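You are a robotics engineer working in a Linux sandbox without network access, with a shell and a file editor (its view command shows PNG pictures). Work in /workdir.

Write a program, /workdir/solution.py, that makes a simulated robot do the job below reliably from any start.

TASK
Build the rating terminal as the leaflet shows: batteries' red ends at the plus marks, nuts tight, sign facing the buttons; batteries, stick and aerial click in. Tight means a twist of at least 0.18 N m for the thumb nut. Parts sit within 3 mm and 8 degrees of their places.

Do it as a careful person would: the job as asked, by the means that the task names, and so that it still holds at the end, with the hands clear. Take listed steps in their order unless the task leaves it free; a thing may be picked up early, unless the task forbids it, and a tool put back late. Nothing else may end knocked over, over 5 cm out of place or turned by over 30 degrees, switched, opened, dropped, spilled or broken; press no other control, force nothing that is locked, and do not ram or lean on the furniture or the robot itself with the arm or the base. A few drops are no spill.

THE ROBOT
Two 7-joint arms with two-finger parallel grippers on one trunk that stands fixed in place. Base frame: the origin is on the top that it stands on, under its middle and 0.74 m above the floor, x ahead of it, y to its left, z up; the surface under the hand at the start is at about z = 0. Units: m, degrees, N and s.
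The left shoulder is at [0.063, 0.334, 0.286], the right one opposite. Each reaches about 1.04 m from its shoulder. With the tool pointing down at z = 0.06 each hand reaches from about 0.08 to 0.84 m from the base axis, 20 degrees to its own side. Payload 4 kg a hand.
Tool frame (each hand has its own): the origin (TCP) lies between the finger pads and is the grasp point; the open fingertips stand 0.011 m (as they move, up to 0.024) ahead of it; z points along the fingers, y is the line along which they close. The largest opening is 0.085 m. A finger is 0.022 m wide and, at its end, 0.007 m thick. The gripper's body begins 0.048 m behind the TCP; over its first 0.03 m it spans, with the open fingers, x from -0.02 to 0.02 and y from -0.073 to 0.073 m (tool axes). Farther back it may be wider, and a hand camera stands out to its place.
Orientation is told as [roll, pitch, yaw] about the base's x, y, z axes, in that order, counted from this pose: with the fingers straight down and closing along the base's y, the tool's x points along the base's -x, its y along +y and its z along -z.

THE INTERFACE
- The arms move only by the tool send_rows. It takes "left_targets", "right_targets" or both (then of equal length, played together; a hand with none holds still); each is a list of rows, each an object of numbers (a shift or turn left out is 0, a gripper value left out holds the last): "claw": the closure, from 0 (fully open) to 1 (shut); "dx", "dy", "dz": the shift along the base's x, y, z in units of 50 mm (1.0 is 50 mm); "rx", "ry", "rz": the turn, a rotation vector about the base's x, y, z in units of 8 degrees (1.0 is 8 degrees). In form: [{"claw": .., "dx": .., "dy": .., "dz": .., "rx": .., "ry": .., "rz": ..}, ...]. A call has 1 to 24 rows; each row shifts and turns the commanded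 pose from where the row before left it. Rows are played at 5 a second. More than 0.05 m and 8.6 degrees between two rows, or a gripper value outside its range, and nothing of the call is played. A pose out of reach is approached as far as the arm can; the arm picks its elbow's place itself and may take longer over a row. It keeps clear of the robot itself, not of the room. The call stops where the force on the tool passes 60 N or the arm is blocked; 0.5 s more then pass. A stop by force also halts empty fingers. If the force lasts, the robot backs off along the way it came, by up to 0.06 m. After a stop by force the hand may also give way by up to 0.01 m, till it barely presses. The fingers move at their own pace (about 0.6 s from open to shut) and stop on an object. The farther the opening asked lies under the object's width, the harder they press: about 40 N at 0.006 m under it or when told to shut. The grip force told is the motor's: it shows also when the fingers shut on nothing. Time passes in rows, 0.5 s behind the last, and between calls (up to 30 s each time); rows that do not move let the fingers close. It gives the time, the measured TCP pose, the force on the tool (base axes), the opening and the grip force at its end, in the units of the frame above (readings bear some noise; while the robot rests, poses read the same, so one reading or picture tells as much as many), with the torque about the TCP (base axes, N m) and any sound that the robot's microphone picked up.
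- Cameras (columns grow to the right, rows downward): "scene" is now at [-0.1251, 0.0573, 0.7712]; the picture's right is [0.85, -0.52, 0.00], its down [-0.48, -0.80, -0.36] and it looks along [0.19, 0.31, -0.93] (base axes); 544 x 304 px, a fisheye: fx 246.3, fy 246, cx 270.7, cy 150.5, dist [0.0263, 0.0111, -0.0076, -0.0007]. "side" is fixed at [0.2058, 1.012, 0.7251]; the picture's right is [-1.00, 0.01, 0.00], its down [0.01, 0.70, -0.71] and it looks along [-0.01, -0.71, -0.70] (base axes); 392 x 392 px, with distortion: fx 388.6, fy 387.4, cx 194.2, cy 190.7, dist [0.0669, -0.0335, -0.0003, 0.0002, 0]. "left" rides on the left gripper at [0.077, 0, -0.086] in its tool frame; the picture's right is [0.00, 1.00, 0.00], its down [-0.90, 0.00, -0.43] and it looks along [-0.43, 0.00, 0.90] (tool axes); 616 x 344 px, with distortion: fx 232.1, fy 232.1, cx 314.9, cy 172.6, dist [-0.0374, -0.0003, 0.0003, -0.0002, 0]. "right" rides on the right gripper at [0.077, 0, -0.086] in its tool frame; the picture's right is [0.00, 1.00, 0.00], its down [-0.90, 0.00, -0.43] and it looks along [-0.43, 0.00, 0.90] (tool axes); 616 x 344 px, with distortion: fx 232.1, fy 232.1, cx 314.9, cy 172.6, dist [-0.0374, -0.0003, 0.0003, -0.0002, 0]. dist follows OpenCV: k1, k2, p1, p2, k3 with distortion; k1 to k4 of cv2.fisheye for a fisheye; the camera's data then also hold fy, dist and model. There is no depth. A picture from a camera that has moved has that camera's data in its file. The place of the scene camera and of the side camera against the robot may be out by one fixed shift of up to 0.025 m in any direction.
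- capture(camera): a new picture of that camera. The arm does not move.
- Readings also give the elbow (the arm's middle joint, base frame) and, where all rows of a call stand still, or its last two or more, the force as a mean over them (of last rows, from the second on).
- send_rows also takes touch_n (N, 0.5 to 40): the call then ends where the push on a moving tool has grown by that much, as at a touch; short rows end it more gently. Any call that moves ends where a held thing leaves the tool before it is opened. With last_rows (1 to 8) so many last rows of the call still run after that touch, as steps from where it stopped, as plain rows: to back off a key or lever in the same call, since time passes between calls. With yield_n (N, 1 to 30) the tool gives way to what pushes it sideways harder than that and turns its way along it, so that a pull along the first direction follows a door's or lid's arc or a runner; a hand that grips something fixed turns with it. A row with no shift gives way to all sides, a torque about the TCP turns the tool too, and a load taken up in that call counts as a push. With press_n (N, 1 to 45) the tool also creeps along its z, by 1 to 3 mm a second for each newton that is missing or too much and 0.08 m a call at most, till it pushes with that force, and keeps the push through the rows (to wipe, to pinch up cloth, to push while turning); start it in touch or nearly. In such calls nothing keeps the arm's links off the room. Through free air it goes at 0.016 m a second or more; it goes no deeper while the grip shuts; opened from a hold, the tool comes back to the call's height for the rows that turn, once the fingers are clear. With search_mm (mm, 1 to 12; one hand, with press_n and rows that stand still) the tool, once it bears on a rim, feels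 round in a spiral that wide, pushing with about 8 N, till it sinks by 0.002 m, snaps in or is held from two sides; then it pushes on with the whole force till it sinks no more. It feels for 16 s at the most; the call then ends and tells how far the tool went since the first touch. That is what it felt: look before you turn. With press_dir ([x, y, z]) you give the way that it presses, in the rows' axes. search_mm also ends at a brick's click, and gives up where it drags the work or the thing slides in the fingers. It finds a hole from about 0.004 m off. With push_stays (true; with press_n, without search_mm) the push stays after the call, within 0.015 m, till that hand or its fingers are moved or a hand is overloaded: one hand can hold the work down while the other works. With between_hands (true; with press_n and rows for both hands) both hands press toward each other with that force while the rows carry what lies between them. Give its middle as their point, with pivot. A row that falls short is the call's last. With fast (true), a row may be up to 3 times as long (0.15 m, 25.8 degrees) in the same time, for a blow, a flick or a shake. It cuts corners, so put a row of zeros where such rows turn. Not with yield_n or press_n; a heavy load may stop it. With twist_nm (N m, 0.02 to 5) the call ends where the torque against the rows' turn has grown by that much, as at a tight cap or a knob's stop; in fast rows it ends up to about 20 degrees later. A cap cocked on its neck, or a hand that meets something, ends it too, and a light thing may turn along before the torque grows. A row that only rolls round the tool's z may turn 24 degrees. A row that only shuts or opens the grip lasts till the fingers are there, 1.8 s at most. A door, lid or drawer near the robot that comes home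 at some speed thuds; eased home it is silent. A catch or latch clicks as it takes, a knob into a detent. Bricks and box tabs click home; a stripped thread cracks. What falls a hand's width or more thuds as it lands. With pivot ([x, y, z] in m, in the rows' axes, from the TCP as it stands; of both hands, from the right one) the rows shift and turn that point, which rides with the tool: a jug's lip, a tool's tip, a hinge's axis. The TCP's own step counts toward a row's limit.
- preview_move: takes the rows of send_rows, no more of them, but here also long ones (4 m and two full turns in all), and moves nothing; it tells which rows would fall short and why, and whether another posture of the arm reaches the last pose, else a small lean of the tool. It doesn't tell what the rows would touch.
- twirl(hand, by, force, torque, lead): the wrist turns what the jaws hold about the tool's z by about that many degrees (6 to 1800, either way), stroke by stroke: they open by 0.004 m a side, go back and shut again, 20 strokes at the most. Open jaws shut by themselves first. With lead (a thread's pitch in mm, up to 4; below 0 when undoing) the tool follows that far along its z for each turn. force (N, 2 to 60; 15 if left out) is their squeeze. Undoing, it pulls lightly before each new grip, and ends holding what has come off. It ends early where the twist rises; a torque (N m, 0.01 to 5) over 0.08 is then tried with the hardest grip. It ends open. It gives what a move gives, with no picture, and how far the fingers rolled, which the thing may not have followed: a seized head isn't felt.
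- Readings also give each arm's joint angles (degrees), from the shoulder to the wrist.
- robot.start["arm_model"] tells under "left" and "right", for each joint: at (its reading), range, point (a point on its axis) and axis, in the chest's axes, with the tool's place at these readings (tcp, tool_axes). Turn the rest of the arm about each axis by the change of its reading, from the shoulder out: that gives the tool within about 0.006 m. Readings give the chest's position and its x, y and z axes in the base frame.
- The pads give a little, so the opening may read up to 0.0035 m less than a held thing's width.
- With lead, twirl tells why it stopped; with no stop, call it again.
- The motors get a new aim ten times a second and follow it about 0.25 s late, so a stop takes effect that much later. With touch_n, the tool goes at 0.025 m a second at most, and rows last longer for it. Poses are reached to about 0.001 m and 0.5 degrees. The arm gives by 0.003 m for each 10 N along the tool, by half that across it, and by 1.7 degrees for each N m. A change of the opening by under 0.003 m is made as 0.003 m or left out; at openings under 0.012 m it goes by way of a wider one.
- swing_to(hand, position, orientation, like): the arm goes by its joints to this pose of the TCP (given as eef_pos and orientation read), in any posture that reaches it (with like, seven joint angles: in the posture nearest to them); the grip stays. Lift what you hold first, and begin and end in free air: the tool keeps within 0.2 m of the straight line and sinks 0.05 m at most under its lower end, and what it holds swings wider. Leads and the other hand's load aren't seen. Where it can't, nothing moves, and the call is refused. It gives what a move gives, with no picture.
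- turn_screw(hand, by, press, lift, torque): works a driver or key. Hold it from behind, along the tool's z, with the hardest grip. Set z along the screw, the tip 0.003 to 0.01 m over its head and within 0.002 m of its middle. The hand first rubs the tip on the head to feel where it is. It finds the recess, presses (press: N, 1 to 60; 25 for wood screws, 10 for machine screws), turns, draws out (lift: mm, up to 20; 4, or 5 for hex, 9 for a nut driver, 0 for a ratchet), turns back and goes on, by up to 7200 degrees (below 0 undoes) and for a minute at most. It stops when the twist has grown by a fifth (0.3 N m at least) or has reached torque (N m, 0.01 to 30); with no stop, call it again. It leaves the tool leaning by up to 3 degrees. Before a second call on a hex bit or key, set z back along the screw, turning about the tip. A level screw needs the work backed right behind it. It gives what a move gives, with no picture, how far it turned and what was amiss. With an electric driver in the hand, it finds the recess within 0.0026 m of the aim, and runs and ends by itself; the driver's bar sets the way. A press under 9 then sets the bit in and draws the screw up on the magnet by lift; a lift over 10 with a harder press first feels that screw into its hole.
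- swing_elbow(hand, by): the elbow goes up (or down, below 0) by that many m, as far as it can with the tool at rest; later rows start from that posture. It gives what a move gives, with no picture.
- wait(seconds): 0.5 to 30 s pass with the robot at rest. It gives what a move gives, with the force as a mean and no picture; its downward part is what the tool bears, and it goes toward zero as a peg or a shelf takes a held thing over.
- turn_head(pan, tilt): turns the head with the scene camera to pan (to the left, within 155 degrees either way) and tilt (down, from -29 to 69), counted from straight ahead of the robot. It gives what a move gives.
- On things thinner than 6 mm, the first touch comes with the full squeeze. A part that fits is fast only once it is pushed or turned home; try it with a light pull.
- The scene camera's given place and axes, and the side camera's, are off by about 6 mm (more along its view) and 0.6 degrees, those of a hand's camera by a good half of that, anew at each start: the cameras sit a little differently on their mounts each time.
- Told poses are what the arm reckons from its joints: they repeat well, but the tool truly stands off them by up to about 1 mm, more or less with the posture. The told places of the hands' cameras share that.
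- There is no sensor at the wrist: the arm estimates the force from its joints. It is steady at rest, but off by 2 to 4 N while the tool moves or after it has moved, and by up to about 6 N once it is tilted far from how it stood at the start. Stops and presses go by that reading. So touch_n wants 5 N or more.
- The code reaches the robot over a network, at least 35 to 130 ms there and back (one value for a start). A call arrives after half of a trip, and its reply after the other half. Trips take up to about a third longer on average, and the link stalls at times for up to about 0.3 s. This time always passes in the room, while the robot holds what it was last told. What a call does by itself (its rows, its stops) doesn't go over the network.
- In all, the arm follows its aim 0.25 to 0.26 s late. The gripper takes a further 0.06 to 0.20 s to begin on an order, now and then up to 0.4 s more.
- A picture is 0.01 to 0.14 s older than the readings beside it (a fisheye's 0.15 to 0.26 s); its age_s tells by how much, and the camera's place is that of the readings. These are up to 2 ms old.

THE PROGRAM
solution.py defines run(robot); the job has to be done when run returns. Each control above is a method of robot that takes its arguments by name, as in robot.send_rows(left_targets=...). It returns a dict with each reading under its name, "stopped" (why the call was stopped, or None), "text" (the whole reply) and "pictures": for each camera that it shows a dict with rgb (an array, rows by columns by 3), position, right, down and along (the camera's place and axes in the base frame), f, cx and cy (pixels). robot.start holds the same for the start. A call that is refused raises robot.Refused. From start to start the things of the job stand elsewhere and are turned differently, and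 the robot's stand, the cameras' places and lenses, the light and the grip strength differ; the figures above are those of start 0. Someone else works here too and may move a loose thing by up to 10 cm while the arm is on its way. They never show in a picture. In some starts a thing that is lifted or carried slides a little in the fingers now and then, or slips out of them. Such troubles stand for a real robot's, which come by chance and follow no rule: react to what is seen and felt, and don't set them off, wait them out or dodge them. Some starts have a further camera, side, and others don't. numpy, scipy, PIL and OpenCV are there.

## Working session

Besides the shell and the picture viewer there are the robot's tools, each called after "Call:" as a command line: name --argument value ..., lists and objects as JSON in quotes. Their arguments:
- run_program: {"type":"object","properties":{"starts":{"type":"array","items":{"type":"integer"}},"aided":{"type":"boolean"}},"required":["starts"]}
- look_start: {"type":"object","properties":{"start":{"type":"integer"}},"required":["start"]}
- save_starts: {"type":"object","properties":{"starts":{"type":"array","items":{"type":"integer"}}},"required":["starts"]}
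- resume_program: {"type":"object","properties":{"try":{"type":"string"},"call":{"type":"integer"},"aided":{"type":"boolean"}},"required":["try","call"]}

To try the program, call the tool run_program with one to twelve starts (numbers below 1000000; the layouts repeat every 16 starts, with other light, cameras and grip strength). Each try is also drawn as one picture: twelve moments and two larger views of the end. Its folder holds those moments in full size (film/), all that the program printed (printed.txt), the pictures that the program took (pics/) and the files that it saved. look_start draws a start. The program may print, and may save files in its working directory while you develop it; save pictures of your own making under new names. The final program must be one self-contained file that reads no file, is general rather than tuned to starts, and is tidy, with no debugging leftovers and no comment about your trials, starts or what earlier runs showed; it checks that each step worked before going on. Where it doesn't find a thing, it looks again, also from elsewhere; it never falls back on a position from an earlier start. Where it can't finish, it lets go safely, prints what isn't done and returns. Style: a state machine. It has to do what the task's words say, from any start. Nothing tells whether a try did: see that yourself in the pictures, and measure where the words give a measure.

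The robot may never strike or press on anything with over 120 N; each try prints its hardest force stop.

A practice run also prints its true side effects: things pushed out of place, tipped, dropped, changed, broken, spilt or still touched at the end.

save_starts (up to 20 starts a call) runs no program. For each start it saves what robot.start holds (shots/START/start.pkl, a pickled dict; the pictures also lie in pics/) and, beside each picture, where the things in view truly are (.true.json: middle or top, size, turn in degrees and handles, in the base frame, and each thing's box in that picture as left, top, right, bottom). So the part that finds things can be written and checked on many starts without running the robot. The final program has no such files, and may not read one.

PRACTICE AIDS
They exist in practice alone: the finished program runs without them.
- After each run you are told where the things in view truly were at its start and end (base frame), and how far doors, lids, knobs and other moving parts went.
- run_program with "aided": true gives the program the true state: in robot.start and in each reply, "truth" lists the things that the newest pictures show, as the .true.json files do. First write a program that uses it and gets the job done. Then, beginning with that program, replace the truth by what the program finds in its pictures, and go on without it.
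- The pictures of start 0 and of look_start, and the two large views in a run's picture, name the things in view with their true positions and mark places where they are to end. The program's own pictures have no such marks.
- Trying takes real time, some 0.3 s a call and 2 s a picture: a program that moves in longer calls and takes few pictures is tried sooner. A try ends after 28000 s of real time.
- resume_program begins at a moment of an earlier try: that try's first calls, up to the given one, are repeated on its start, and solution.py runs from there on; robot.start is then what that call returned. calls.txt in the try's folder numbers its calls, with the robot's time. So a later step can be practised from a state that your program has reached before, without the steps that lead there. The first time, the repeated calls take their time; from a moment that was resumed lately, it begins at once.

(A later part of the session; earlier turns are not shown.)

View /workdir/v/s0_right.png

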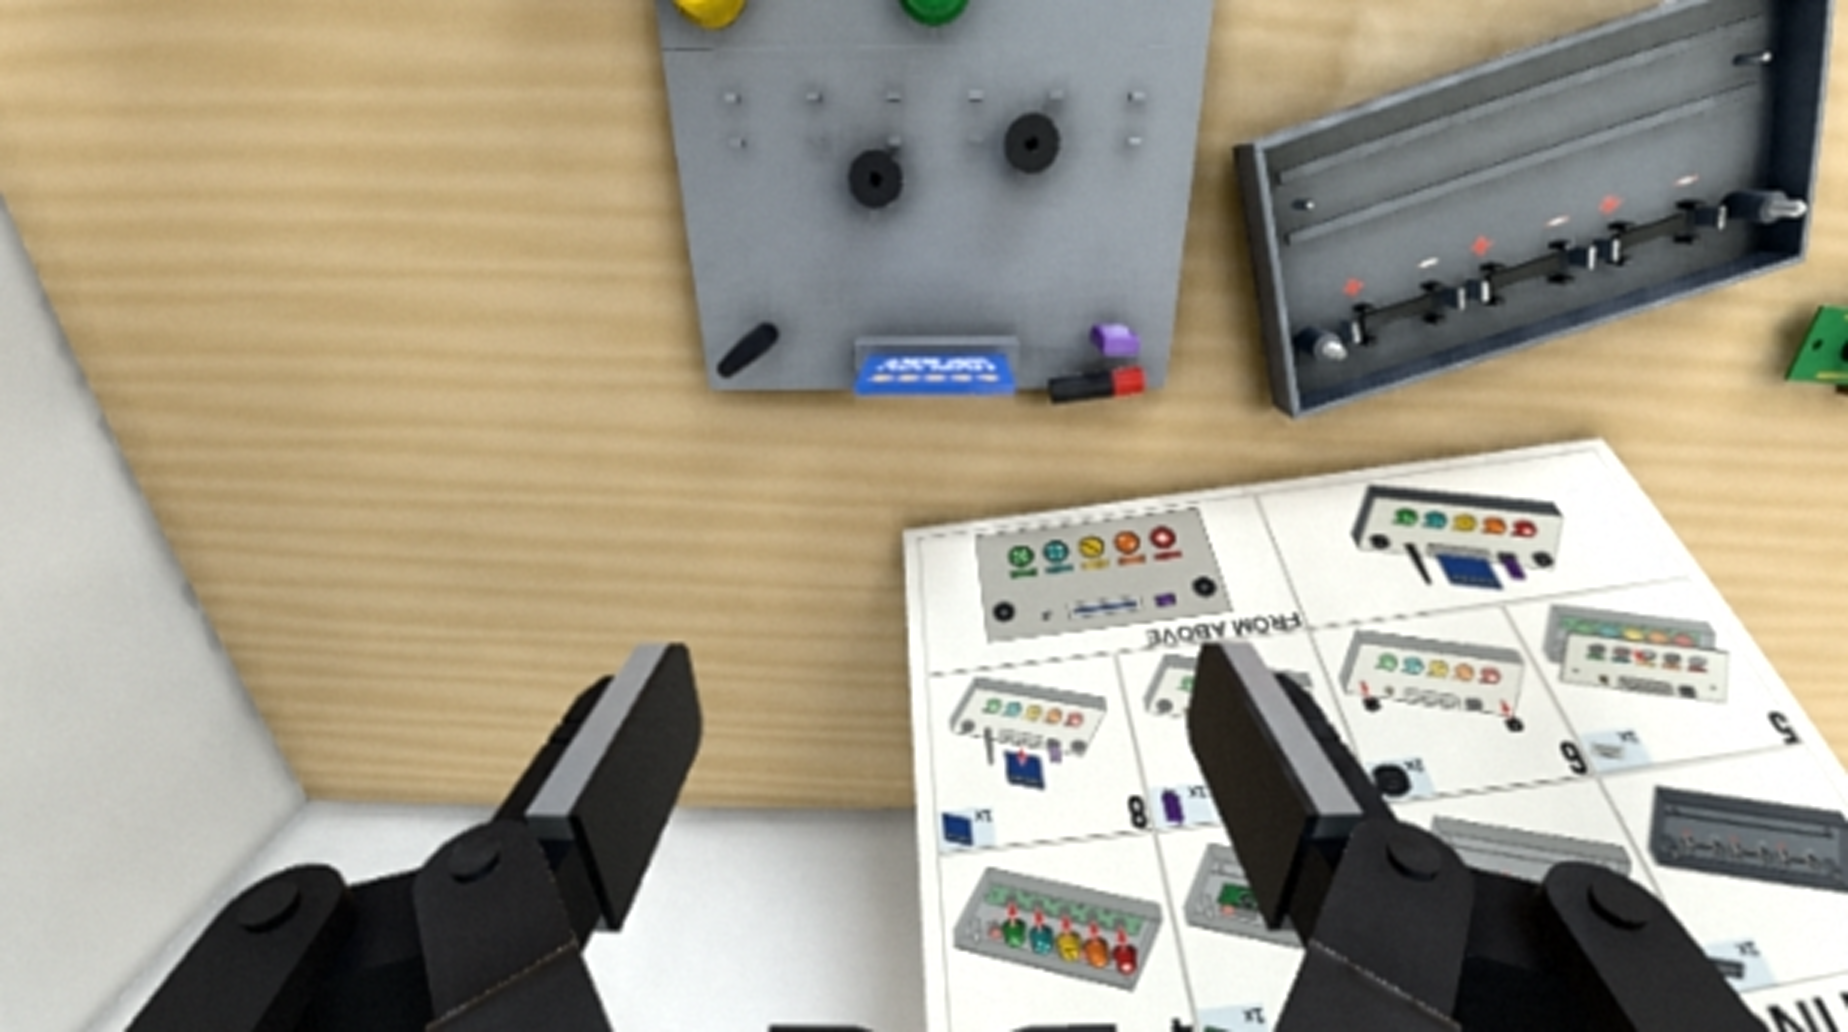

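View /workdir/v/s0_side.png

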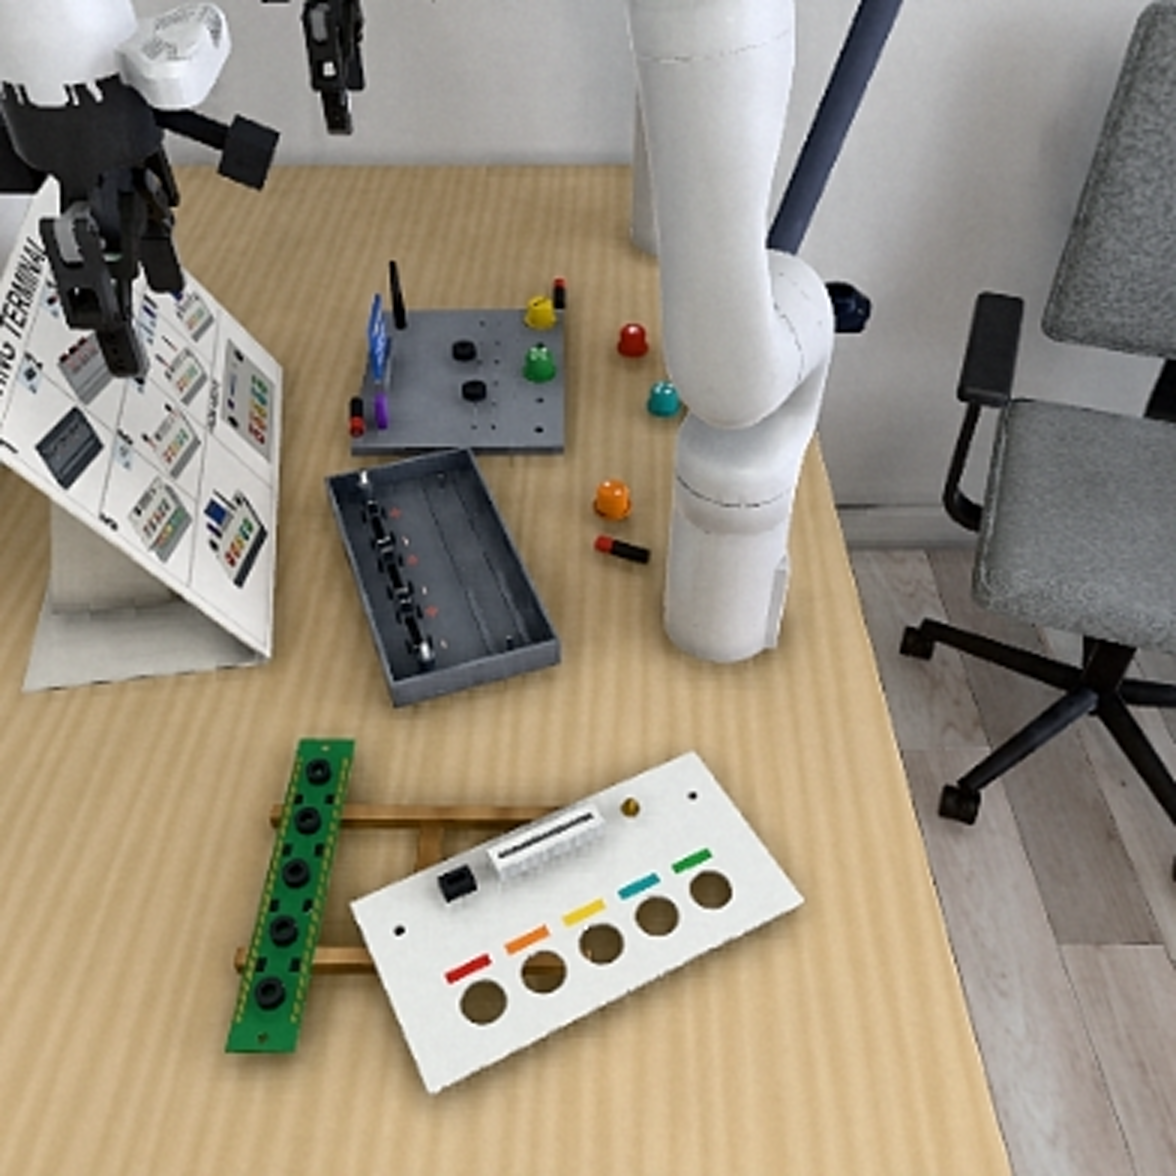

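View /workdir/v/s0_scene.png

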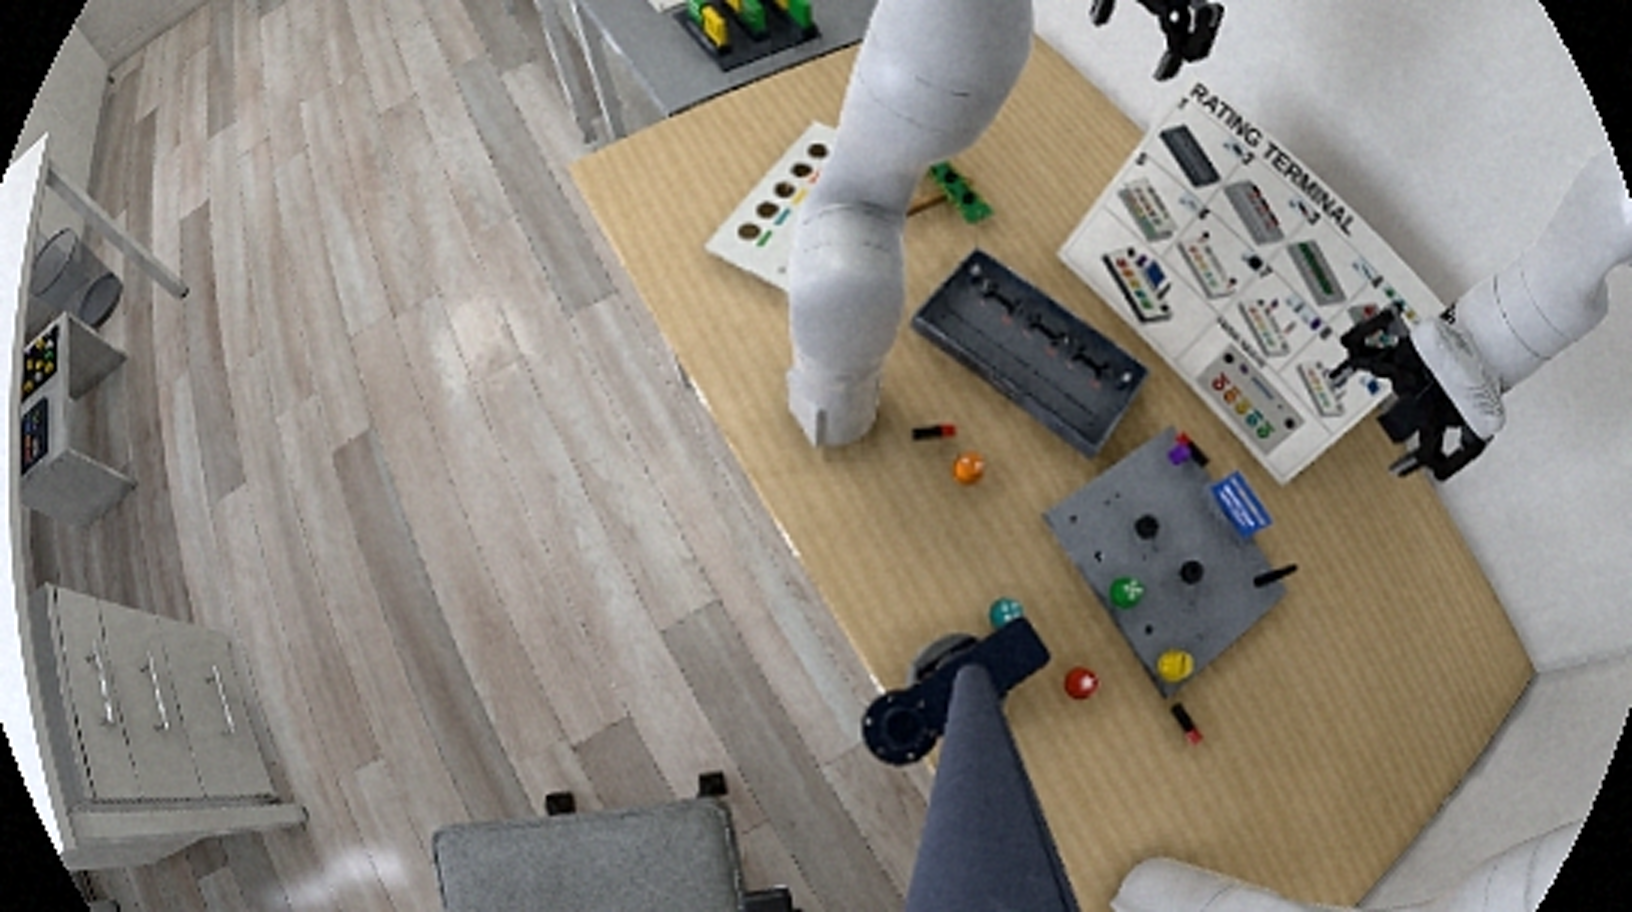

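```bash
cd /workdir; python3 - <<'E'
import cv2,numpy as np,glob,os,json,pickle
for half in range(2):
    rows=[]
    for r in range(2):
        rows.append(np.hstack([cv2.putText(cv2.resize(cv2.imread(f'shots/{half*8+r*4+c}/pics/000_side.png'),None,fx=1.25,fy=1.25,interpolation=cv2.INTER_CUBIC),str(half*8+r*4+c),(5,25),0,0.8,(0,0,255),2) for c in range(4)]))
    cv2.imwrite(f'v/side_{half}.png',np.vstack(rows))
rows=[]
for r in range(4):
    rows.append(np.hstack([cv2.putText(cv2.imread(f'shots/{r*4+c}/pics/000_scene.png'),str(r*4+c),(5,25),0,0.8,(0,0,255),2) for c in range(4)]))
cv2.imwrite('v/scene_all.png',np.vstack(rows))
for i in range(16):
    d=pickle.load(open(f'shots/{i}/start.pkl','rb'))
    print(i,'L',d['left_eef_pos'],d['left_orientation'],'R',d['right_eef_pos'],d['right_orientation'],d['head pan, tilt'],d['chest position'],np.round(d['pictures']['scene']['position'],3), d['pictures']['side']['position'])
E
```

```text
0 L [0.4352, 0.3952, 0.3459] [0.0, -0.1, 0.0] R [0.3751, -0.0202, 0.3023] [0.0, 0.1, 0.0] [58.6, 68.8] [0.0001, -0.0, 0.2858] [-0.125  0.057  0.771] [0.2058 1.012  0.7251]
1 L [0.4503, 0.4355, 0.3293] [0.0, 0.0, 0.0] R [0.3737, -0.0435, 0.2901] [0.0, 0.0, 0.0] [51.3, 59.2] [0.0, 0.0001, 0.2859] [-0.108  0.065  0.784] [-0.0827 -0.286   0.8711]
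2 L [0.426, 0.1726, 0.2493] [0.0, -0.1, -0.1] R [0.4777, -0.2592, 0.2994] [0.0, -0.1, 0.0] [30.4, 62.8] [0.0, -0.0002, 0.2857] [-0.093  0.039  0.779] [-0.0874 -0.3953  0.9358]
3 L [0.3789, 0.4653, 0.3227] [-0.1, 0.0, 0.1] R [0.3709, 0.0635, 0.2401] [0.0, 0.0, 0.1] [39.1, 54.7] [0.0001, -0.0002, 0.286] [-0.09   0.057  0.79 ] [-0.2424 -0.2809  0.6206]
4 L [0.4468, 0.592, 0.2681] [0.0, -0.1, 0.0] R [0.3765, -0.0025, 0.2481] [0.0, 0.0, 0.1] [50.1, 48.3] [-0.0, 0.0001, 0.2857] [-0.096  0.076  0.801] [0.3587 1.0145 0.7622]
5 L [0.4452, 0.1162, 0.3147] [0.0, 0.0, 0.1] R [0.4911, -0.2321, 0.2421] [0.0, -0.1, 0.0] [21.5, 65.6] [-0.0, 0.0001, 0.2859] [-0.092  0.027  0.775] [-0.0158 -0.3482  0.9535]
6 L [0.374, -0.0405, 0.2685] [0.0, 0.0, 0.0] R [0.4743, -0.5842, 0.2535] [-0.1, 0.0, 0.1] [6.4, 68.8] [0.0001, 0.0001, 0.2859] [-0.093  0.008  0.771] [0.4928 1.2786 1.3796]
7 L [0.5211, 0.4076, 0.2881] [0.1, -0.1, -0.1] R [0.4437, -0.1207, 0.279] [0.1, -0.1, 0.2] [36.9, 64.6] [0.0, 0.0, 0.2859] [-0.1    0.045  0.776] [-0.1612 -0.3349  0.8405]
8 L [0.4495, 0.096, 0.3058] [0.1, -0.1, 0.0] R [0.4731, -0.2678, 0.2924] [0.0, 0.0, 0.0] [39.8, 63.0] [-0.0001, 0.0, 0.2859] [-0.101  0.049  0.778] [-0.1996 -0.357   0.8916]
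9 L [0.448, 0.1051, 0.3076] [0.0, -0.1, 0.0] R [0.4739, -0.2658, 0.2416] [0.0, 0.0, 0.0] [22.4, 68.8] [-0.0001, -0.0, 0.2855] [-0.098  0.026  0.771] [ 0.0365 -0.4164  0.9342]
10 L [0.4116, 0.2047, 0.266] [-0.1, -0.1, 0.0] R [0.5036, -0.205, 0.2803] [0.0, -0.1, 0.0] [10.9, 67.1] [-0.0001, -0.0003, 0.2858] [-0.091  0.013  0.773] [-0.1136 -0.4437  0.8286]
11 L [0.508, 0.2804, 0.2698] [0.0, 0.0, 0.0] R [0.3674, -0.0797, 0.3313] [-0.1, 0.1, 0.2] [53.2, 54.6] [0.0, -0.0, 0.2858] [-0.106  0.072  0.791] [-0.2646 -0.2365  0.8631]
12 L [0.3745, 0.4971, 0.3399] [0.0, 0.1, -0.1] R [0.4987, -0.3356, 0.2442] [0.0, 0.0, 0.0] [22.1, 48.3] [0.0001, 0.0, 0.2858] [-0.068  0.037  0.801] [0.0223 0.8988 0.9152]
13 L [0.4894, 0.3934, 0.2505] [0.2, 0.0, 0.0] R [0.4394, -0.1357, 0.3018] [0.1, 0.0, 0.0] [39.7, 68.8] [0.0, 0.0001, 0.2858] [-0.108  0.043  0.771] [-0.1391 -0.2587  0.8648]
14 L [0.536, 0.0907, 0.2826] [0.0, 0.1, 0.0] R [0.4206, -0.3446, 0.3223] [0.0, -0.1, 0.0] [15.1, 53.0] [0.0001, -0.0001, 0.2857] [-0.07   0.024  0.793] [-0.2413  0.7927  1.1858]
15 L [0.4533, 0.3886, 0.2862] [0.0, 0.0, 0.0] R [0.3761, -0.0124, 0.2502] [0.0, 0.0, 0.0] [36.9, 62.3] [-0.0001, -0.0, 0.2858] [-0.097  0.047  0.779] [-0.2641 -0.3791  0.631 ]
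```

View /workdir/v/scene_all.png

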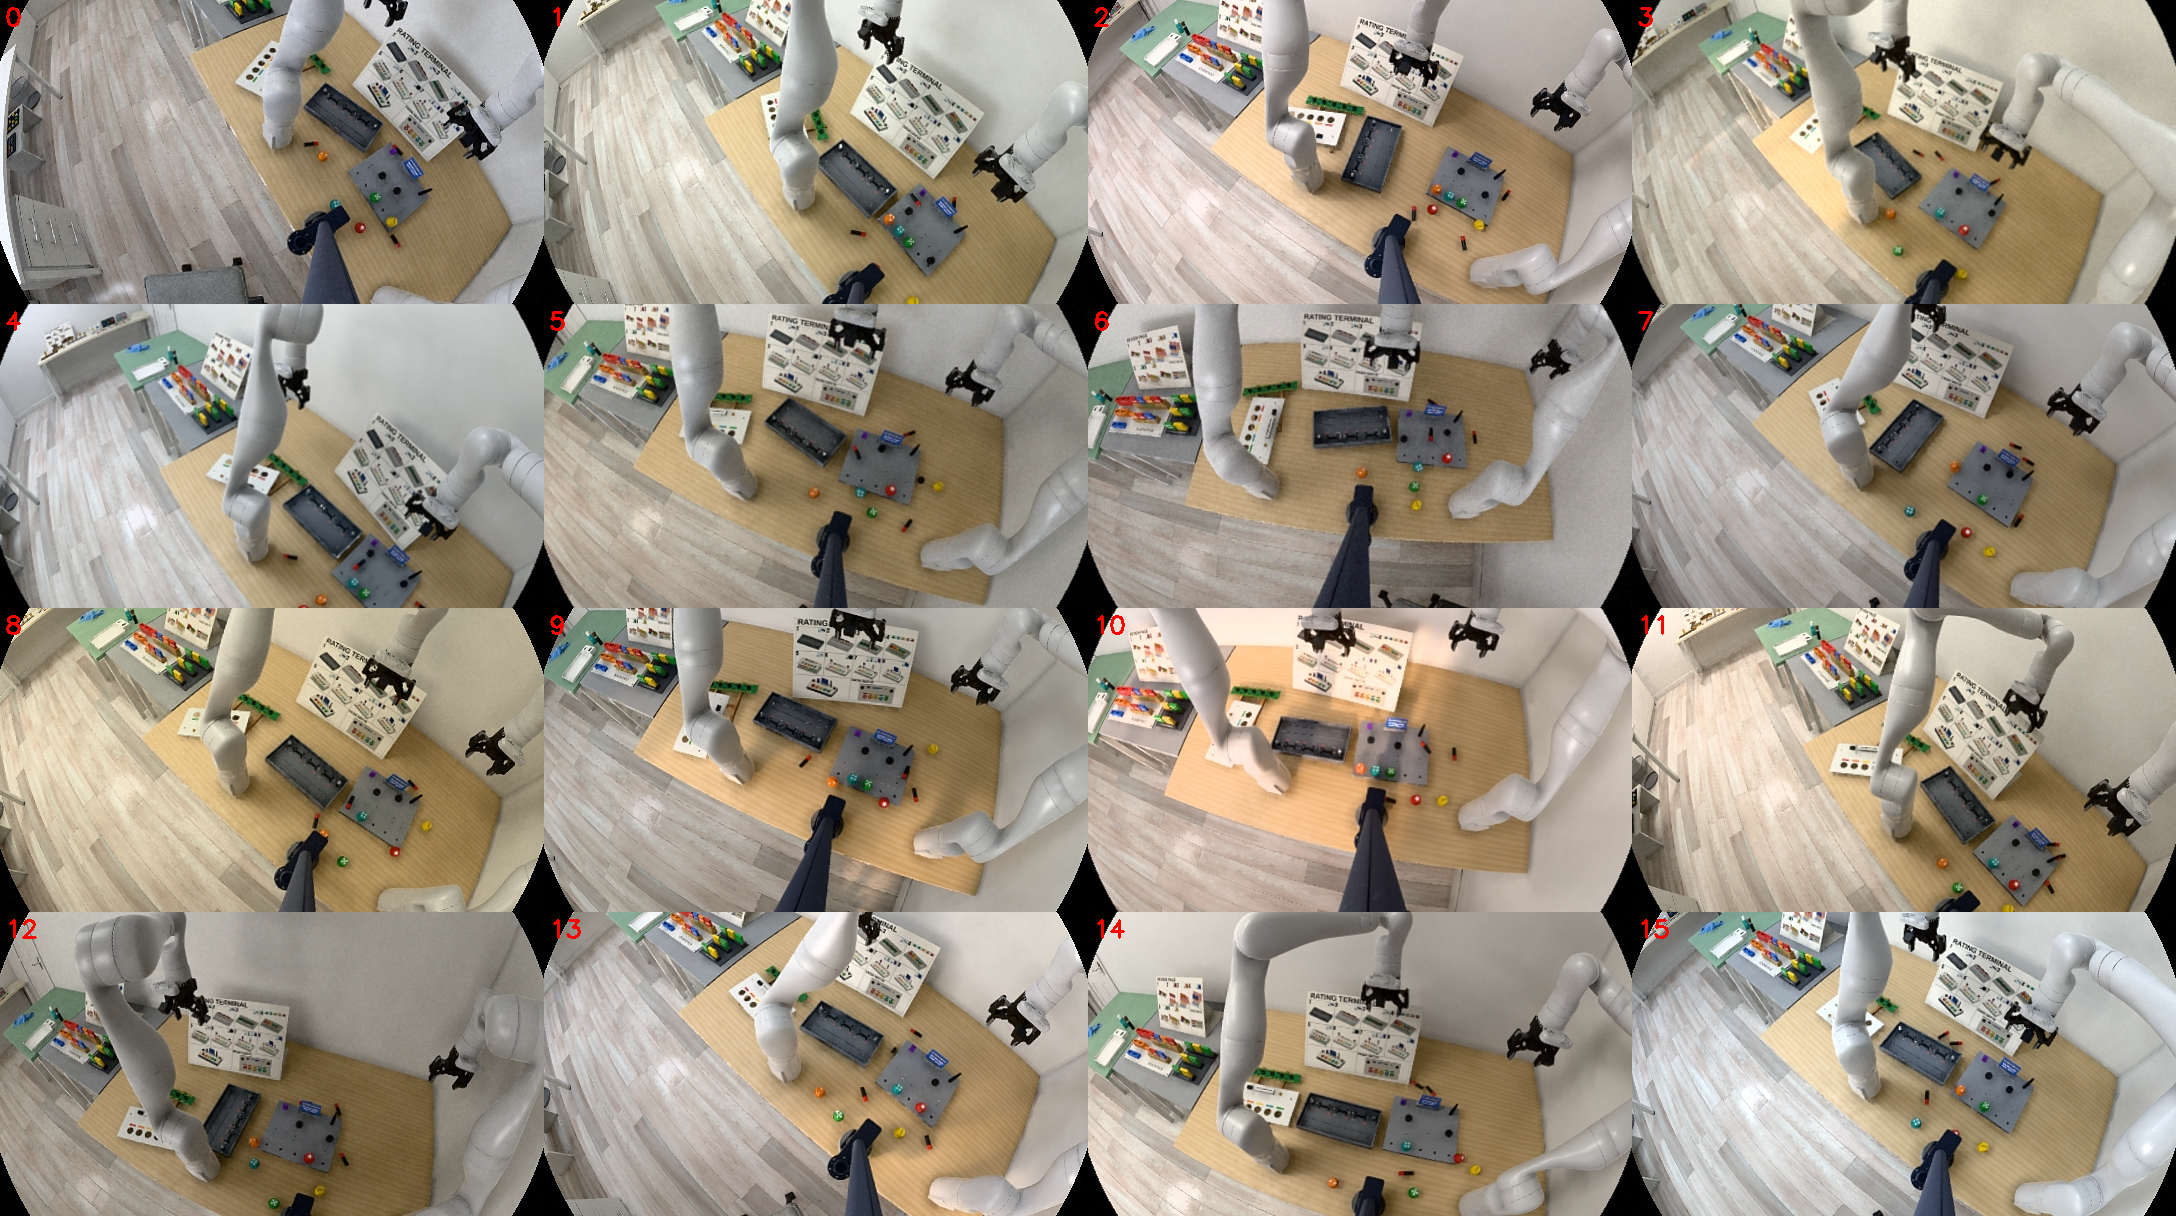

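View /workdir/v/side_0.png

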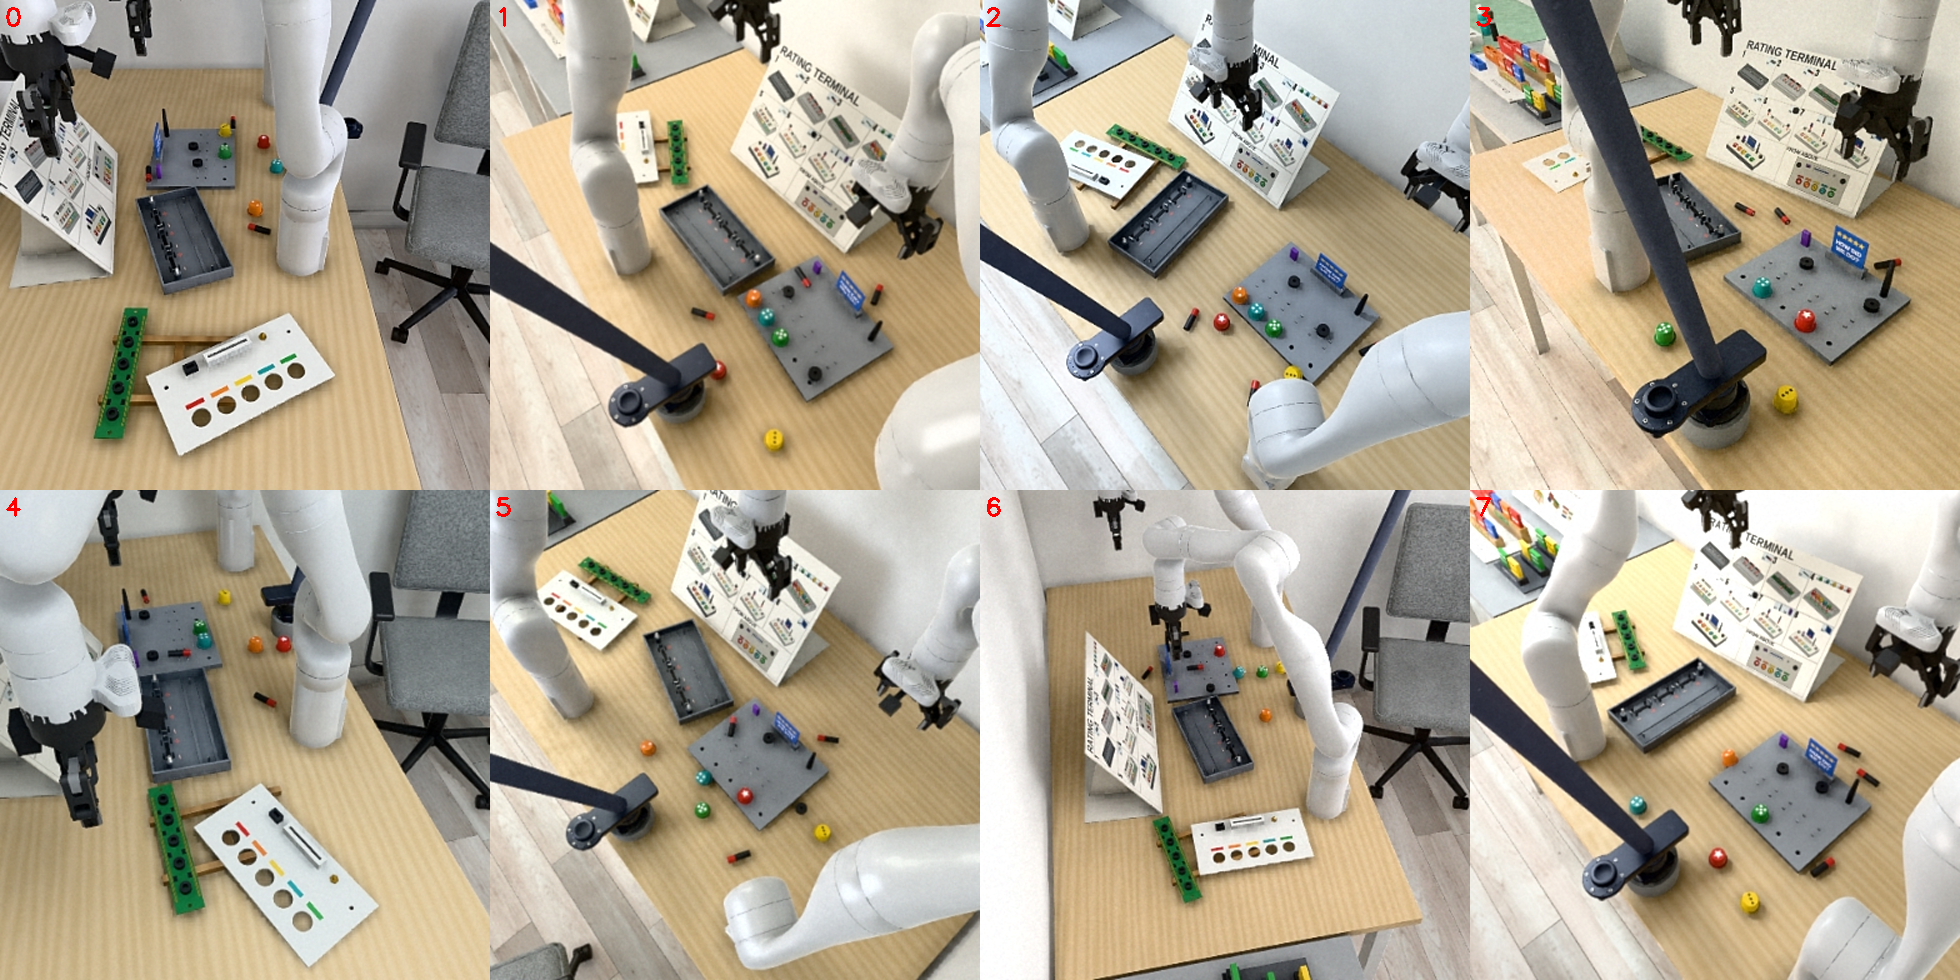

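View /workdir/v/side_1.png

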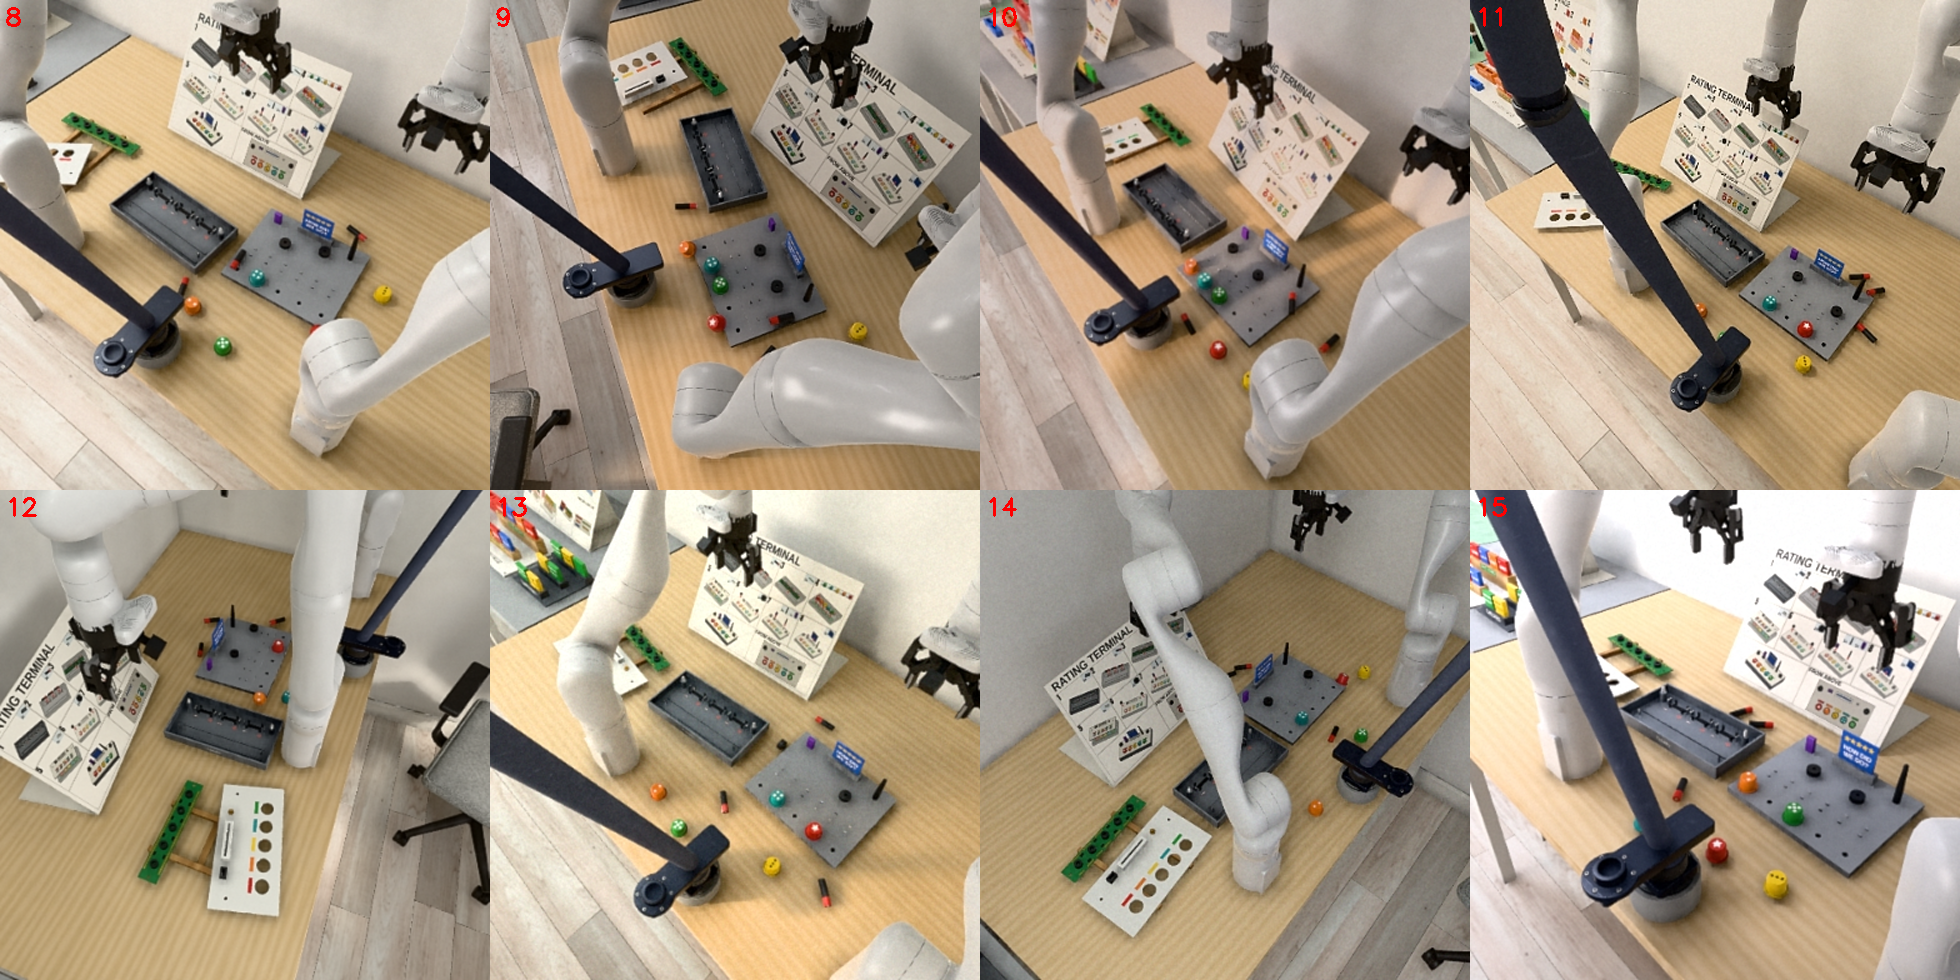

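```bash
cd /workdir; cat > truthlib.py <<'E'
import json,glob,numpy as np
def truth(i):
    out={}
    for p in sorted(glob.glob(f'/workdir/shots/{i}/pics/*.true.json')):
        for t in json.load(open(p))['things']:
            out[(t['name'],tuple(t['centre']))]=t
    return list(out.values())
E
python3 - <<'E'
from truthlib import *
import collections
T=collections.defaultdict(list)
for i in range(16):
    for t in truth(i): T[t['name']].append((i,t))
for n,l in T.items():
    print(n,l[0][1]['size'])
    print('   '+' | '.join(f"{i}:{t['centre'][0]:.3f},{t['centre'][1]:.3f},{t['centre'][2]:.3f} y{t['yaw']:.0f}"+(f" t{t['tilt']}" if t['tilt'] else '') for i,t in l))
E
```

```text
terminal case [0.27, 0.14, 0.044]
   0:0.303,0.271,0.022 y-71 | 1:0.245,0.266,0.022 y-88 | 2:0.253,0.193,0.022 y11 | 3:0.242,0.405,0.022 y-100 | 4:0.305,0.256,0.022 y-91 | 5:0.320,0.218,0.022 y73 | 6:0.302,0.067,0.022 y101 | 7:0.275,0.289,0.022 y0 | 8:0.245,0.167,0.022 y-94 | 9:0.293,0.235,0.022 y85 | 10:0.227,0.257,0.022 y92 | 11:0.269,0.263,0.022 y-96 | 12:0.255,0.341,0.022 y180 | 13:0.281,0.270,0.022 y-84 | 14:0.252,0.167,0.022 y-91 | 15:0.273,0.259,0.022 y-86
switch board [0.236, 0.042, 0.012]
   0:0.373,0.579,0.020 y-92 | 1:0.308,0.558,0.020 y-116 | 2:0.356,0.427,0.020 y-75 | 3:0.396,0.703,0.020 y-89 | 4:0.361,0.526,0.020 y-87 | 5:0.348,0.581,0.020 y-76 | 6:0.449,0.421,0.020 y-79 | 7:0.325,0.546,0.020 y-112 | 8:0.347,0.507,0.020 y-86 | 9:0.345,0.547,0.020 y-78 | 10:0.391,0.559,0.020 y-91 | 11:0.313,0.621,0.020 y-77 | 12:0.265,0.623,0.020 y-91 | 13:0.321,0.584,0.020 y-98 | 14:0.362,0.482,0.020 y-85 | 15:0.383,0.571,0.020 y-95
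face plate [0.27, 0.14, 0.02]
   0:0.183,0.601,0.024 y-153 | 1:0.203,0.642,0.024 y-112 | 2:0.227,0.464,0.023 y107 t6 | 3:0.209,0.750,0.025 y-172 t9 | 4:0.206,0.604,0.022 y115 t5 | 5:0.224,0.551,0.024 y-76 | 6:0.267,0.409,0.024 y180 | 7:0.208,0.594,0.024 y-112 | 8:0.173,0.565,0.023 y121 t5 | 9:0.164,0.565,0.025 y-169 t8 | 10:0.201,0.577,0.024 y-4 | 11:0.117,0.610,0.024 y-44 | 12:0.097,0.599,0.024 y-75 | 13:0.195,0.601,0.024 y-98 | 14:0.235,0.471,0.024 y-85 | 15:0.230,0.583,0.024 y85
one-star button [0.035, 0.035, 0.03]
   0:0.114,-0.076,0.015 y-27 | 1:0.083,-0.002,0.015 y107 | 2:0.169,-0.078,0.015 y69 | 3:0.215,0.025,0.020 y-90 | 4:0.042,0.072,0.015 y-179 | 5:0.215,-0.125,0.020 y-90 | 6:0.215,-0.275,0.020 y-90 | 7:0.102,-0.066,0.015 y-143 | 8:0.202,-0.243,0.015 y13 t26 | 9:0.132,-0.146,0.016 y-33 t29 | 10:0.084,-0.132,0.015 y-138 | 11:0.215,-0.075,0.020 y-90 | 12:0.215,0.025,0.020 y-90 | 13:0.233,-0.101,0.020 y-90 | 14:0.210,-0.260,0.016 y8 t29 | 15:0.094,-0.006,0.015 y-46
two-star button [0.035, 0.035, 0.03]
   0:0.145,0.188,0.015 y175 | 1:0.226,0.083,0.020 y-93 | 2:0.236,-0.061,0.020 y-90 | 3:0.107,0.253,0.015 y16 | 4:0.105,0.058,0.015 y-18 | 5:0.121,0.106,0.015 y30 | 6:0.137,0.014,0.015 y-168 | 7:0.267,0.084,0.015 y73 t26 | 8:0.102,-0.009,0.015 y130 | 9:0.134,0.033,0.016 y163 t29 | 10:0.153,0.065,0.020 y-87 | 11:0.090,0.135,0.015 y-52 | 12:0.205,0.217,0.015 y-27 t26 | 13:0.064,0.191,0.015 y-125 | 14:0.039,0.121,0.015 y122 | 15:0.232,0.062,0.020 y-91
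three-star button [0.035, 0.035, 0.03]
   0:0.215,-0.125,0.020 y-90 | 1:0.101,-0.161,0.015 y-85 | 2:0.196,-0.251,0.015 y166 t26 | 3:0.088,-0.053,0.015 y-139 | 4:0.131,-0.147,0.015 y149 | 5:0.287,-0.288,0.015 y-73 | 6:0.046,-0.171,0.015 y70 | 7:0.091,-0.162,0.015 y-67 | 8:0.354,-0.305,0.015 y-130 | 9:0.386,-0.267,0.015 y64 | 10:0.096,-0.220,0.015 y-17 | 11:0.146,-0.118,0.015 y88 | 12:0.121,-0.041,0.015 y144 | 13:0.122,-0.090,0.015 y-127 | 14:0.178,-0.323,0.015 y-170 | 15:0.113,-0.105,0.015 y-22
four-star button [0.035, 0.035, 0.03]
   0:0.087,0.032,0.015 y72 | 1:0.224,0.033,0.020 y-93 | 2:0.236,-0.111,0.020 y-90 | 3:0.215,0.125,0.020 y-90 | 4:0.215,0.025,0.020 y-90 | 5:0.173,-0.033,0.015 y96 t26 | 6:0.176,-0.173,0.015 y-146 t26 | 7:0.054,0.119,0.015 y106 | 8:0.230,-0.077,0.020 y-86 | 9:0.169,-0.025,0.020 y-91 | 10:0.155,0.015,0.020 y-87 | 11:0.215,0.025,0.020 y-90 | 12:0.135,0.187,0.015 y-16 | 13:0.234,-0.001,0.020 y-90 | 14:0.215,-0.075,0.020 y-90 | 15:0.053,0.117,0.015 y-28
five-star button [0.035, 0.035, 0.03]
   0:0.215,-0.025,0.020 y-90 | 1:0.222,-0.017,0.020 y-93 | 2:0.236,-0.161,0.020 y-90 | 3:0.025,0.151,0.015 y33 | 4:0.215,-0.025,0.020 y-90 | 5:0.126,-0.088,0.015 y70 | 6:0.107,-0.162,0.015 y-179 | 7:0.221,-0.054,0.020 y-91 | 8:0.070,-0.111,0.015 y-94 | 9:0.168,-0.075,0.020 y-91 | 10:0.158,-0.035,0.020 y-87 | 11:0.074,0.045,0.015 y83 | 12:0.035,0.079,0.015 y-98 | 13:0.043,0.097,0.015 y-51 | 14:0.070,-0.128,0.015 y123 | 15:0.231,-0.038,0.020 y-91
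counter sign [0.07, 0.004, 0.075]
   0:0.380,-0.025,0.050 y-90 | 1:0.386,-0.024,0.050 y-93 | 2:0.401,-0.160,0.050 y-90 | 3:0.380,0.075,0.050 y-90 | 4:0.380,-0.025,0.050 y-90 | 5:0.380,-0.075,0.050 y-90 | 6:0.380,-0.225,0.050 y-90 | 7:0.386,-0.055,0.050 y-91 | 8:0.398,-0.116,0.050 y-86 | 9:0.333,-0.077,0.050 y-91 | 10:0.323,-0.026,0.050 y-87 | 11:0.380,-0.025,0.050 y-90 | 12:0.380,0.075,0.050 y-90 | 13:0.398,-0.052,0.050 y-90 | 14:0.380,-0.125,0.050 y-90 | 15:0.396,-0.039,0.050 y-91
battery [0.049, 0.014, 0.014]
   0:0.138,0.246,0.007 y-24 t100 | 0:0.397,0.060,0.019 y98 | 0:0.194,-0.188,0.007 y-90 | 1:0.122,0.116,0.007 y-52 t90 | 1:0.455,-0.046,0.007 y30 | 1:0.345,0.069,0.019 y-97 | 2:0.128,-0.029,0.007 y24 t90 | 2:0.117,-0.225,0.007 y34 | 2:0.353,-0.317,0.007 y-18 | 3:0.412,0.267,0.007 y-107 | 3:0.368,0.337,0.007 y-83 | 3:0.452,0.032,0.007 y-25 | 4:0.129,0.229,0.007 y129 t96 | 4:0.321,-0.211,0.007 y94 | 4:0.275,0.052,0.019 y173 t90 | 5:0.123,-0.212,0.007 y158 | 5:0.302,0.021,0.019 y41 | 5:0.455,-0.143,0.007 y129 | 6:0.300,-0.217,0.019 y179 | 6:0.316,-0.394,0.007 y1 t90 | 6:0.444,-0.234,0.007 y-124 | 7:0.236,-0.201,0.007 y-6 t90 | 7:0.455,-0.134,0.007 y93 | 7:0.481,-0.064,0.007 y105 | 8:0.245,-0.017,0.019 y-172 | 8:0.124,0.037,0.007 y24 t90 | 8:0.466,-0.184,0.007 y-101 | 9:0.198,-0.243,0.007 y-153 | 9:0.257,-0.187,0.019 y174 | 9:0.169,0.142,0.007 y-20 | 10:0.274,-0.252,0.007 y-175 t97 | 10:0.070,-0.045,0.007 y81 | 10:0.271,-0.143,0.019 y45 | 11:0.420,-0.142,0.013 y153 t35 | 11:0.437,-0.091,0.007 y-45 t90 | 11:0.308,-0.180,0.007 y76 | 12:0.253,-0.090,0.007 y42 t99 | 12:0.425,0.103,0.007 y106 | 12:0.441,-0.023,0.007 y30 | 13:0.471,0.058,0.007 y94 t36 | 13:0.158,-0.191,0.007 y-127 | 13:0.152,0.077,0.007 y-126 | 14:0.455,-0.133,0.007 y-131 t90 | 14:0.467,-0.080,0.007 y67 t177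 | 14:0.128,-0.093,0.007 y104 | 15:0.147,0.140,0.007 y-147 t90 | 15:0.393,0.233,0.007 y-17 | 15:0.390,0.175,0.007 y-48
thumb nut [0.026, 0.026, 0.014]
   0:0.281,0.020,0.019 y-9 t3 | 0:0.296,-0.053,0.019 y-127 | 1:0.296,0.056,0.019 y-142 | 1:0.232,-0.110,0.019 y-101 | 2:0.344,-0.116,0.019 y-90 | 2:0.305,-0.231,0.019 y25 t3 | 3:0.323,0.120,0.019 y-90 | 3:0.326,-0.021,0.019 y-106 | 4:0.334,0.050,0.019 y5 | 4:0.333,-0.108,0.019 y16 | 5:0.346,-0.056,0.019 y29 | 5:0.291,-0.222,0.007 y-170 | 6:0.271,-0.120,0.019 y-106 t3 | 6:0.315,-0.279,0.019 y136 | 7:0.330,-0.010,0.019 y-91 | 7:0.356,-0.092,0.019 y-15 | 8:0.338,-0.075,0.019 y-86 | 8:0.370,-0.156,0.019 y-164 | 9:0.277,-0.032,0.019 y-91 | 9:0.276,-0.122,0.019 y-91 | 10:0.261,0.050,0.019 y58 | 10:0.259,-0.045,0.019 y63 | 11:0.323,0.020,0.019 y-90 | 11:0.301,-0.103,0.019 y51 | 12:0.323,0.095,0.019 y21 | 12:0.306,-0.022,0.019 y116 | 13:0.348,0.086,0.012 y179 t90 | 13:0.341,-0.097,0.019 y-90 | 14:0.317,-0.065,0.019 y11 | 14:0.291,-0.214,0.019 y92 t3 | 15:0.340,0.006,0.019 y-91 | 15:0.339,-0.084,0.019 y-91
memory stick [0.018, 0.009, 0.042]
   0:0.370,0.065,0.025 y-90 | 1:0.381,0.066,0.025 y-93 | 2:0.391,-0.071,0.025 y-90 | 3:0.370,0.165,0.025 y-90 | 4:0.370,0.065,0.025 y-90 | 5:0.370,0.015,0.025 y-90 | 6:0.370,-0.135,0.025 y-90 | 7:0.377,0.035,0.025 y-91 | 8:0.382,-0.027,0.025 y-86 | 9:0.325,0.013,0.025 y-91 | 10:0.308,0.063,0.025 y-87 | 11:0.370,0.065,0.025 y-90 | 12:0.370,0.165,0.025 y-90 | 13:0.389,0.038,0.025 y-90 | 14:0.370,-0.035,0.025 y-90 | 15:0.387,0.051,0.025 y-91
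aerial [0.013, 0.013, 0.08]
   0:0.370,-0.115,0.052 y-90 | 1:0.372,-0.114,0.052 y-93 | 2:0.391,-0.251,0.052 y-90 | 3:0.370,-0.015,0.052 y-90 | 4:0.370,-0.115,0.052 y-90 | 5:0.370,-0.165,0.052 y-90 | 6:0.370,-0.315,0.052 y-90 | 7:0.376,-0.145,0.052 y-91 | 8:0.394,-0.207,0.052 y-86 | 9:0.322,-0.167,0.052 y-91 | 10:0.318,-0.117,0.052 y-87 | 11:0.370,-0.115,0.052 y-90 | 12:0.370,-0.015,0.052 y-90 | 13:0.388,-0.142,0.052 y-90 | 14:0.370,-0.215,0.052 y-90 | 15:0.386,-0.129,0.052 y-91
```

Call:
look_start --start 13

```text
time: 0.0
left_eef_pos: [0.4894, 0.3934, 0.2505]
left_orientation: [0.2, 0.0, 0.0]
left_wrist_force: [0.0, 0.0, 0.0]
left_torque: [0.0, 0.0, 0.0]
left_grip_width: 0.0851
left_grasp_force: 0.1
left_joint angles: [36.4, 32.7, 71.6, 94.3, -31.7, 76.4, -139.9]
left_elbow: [0.253, 0.2, 0.6371]
right_eef_pos: [0.4394, -0.1357, 0.3018]
right_orientation: [0.1, 0.0, 0.0]
right_wrist_force: [0.0, 0.0, 0.0]
right_torque: [0.0, 0.0, 0.0]
right_grip_width: 0.0851
right_grasp_force: 0.0
right_joint angles: [0.2, 20.9, -38.2, 86.5, 13.1, 77.0, 140.5]
right_elbow: [0.2069, -0.3362, 0.6799]
chest position: [0.0, 0.0001, 0.2858]
chest axes: [[1.0, 0.0004, 0.0], [-0.0004, 1.0, 0.0], [0.0, 0.0, 1.0]]
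head pan, tilt: [39.7, 68.8]
pictures: runs/002_start13/pics/000_scene.png, runs/002_start13/pics/000_right.png, runs/002_start13/pics/000_left.png, runs/002_start13/pics/000_side.png
```

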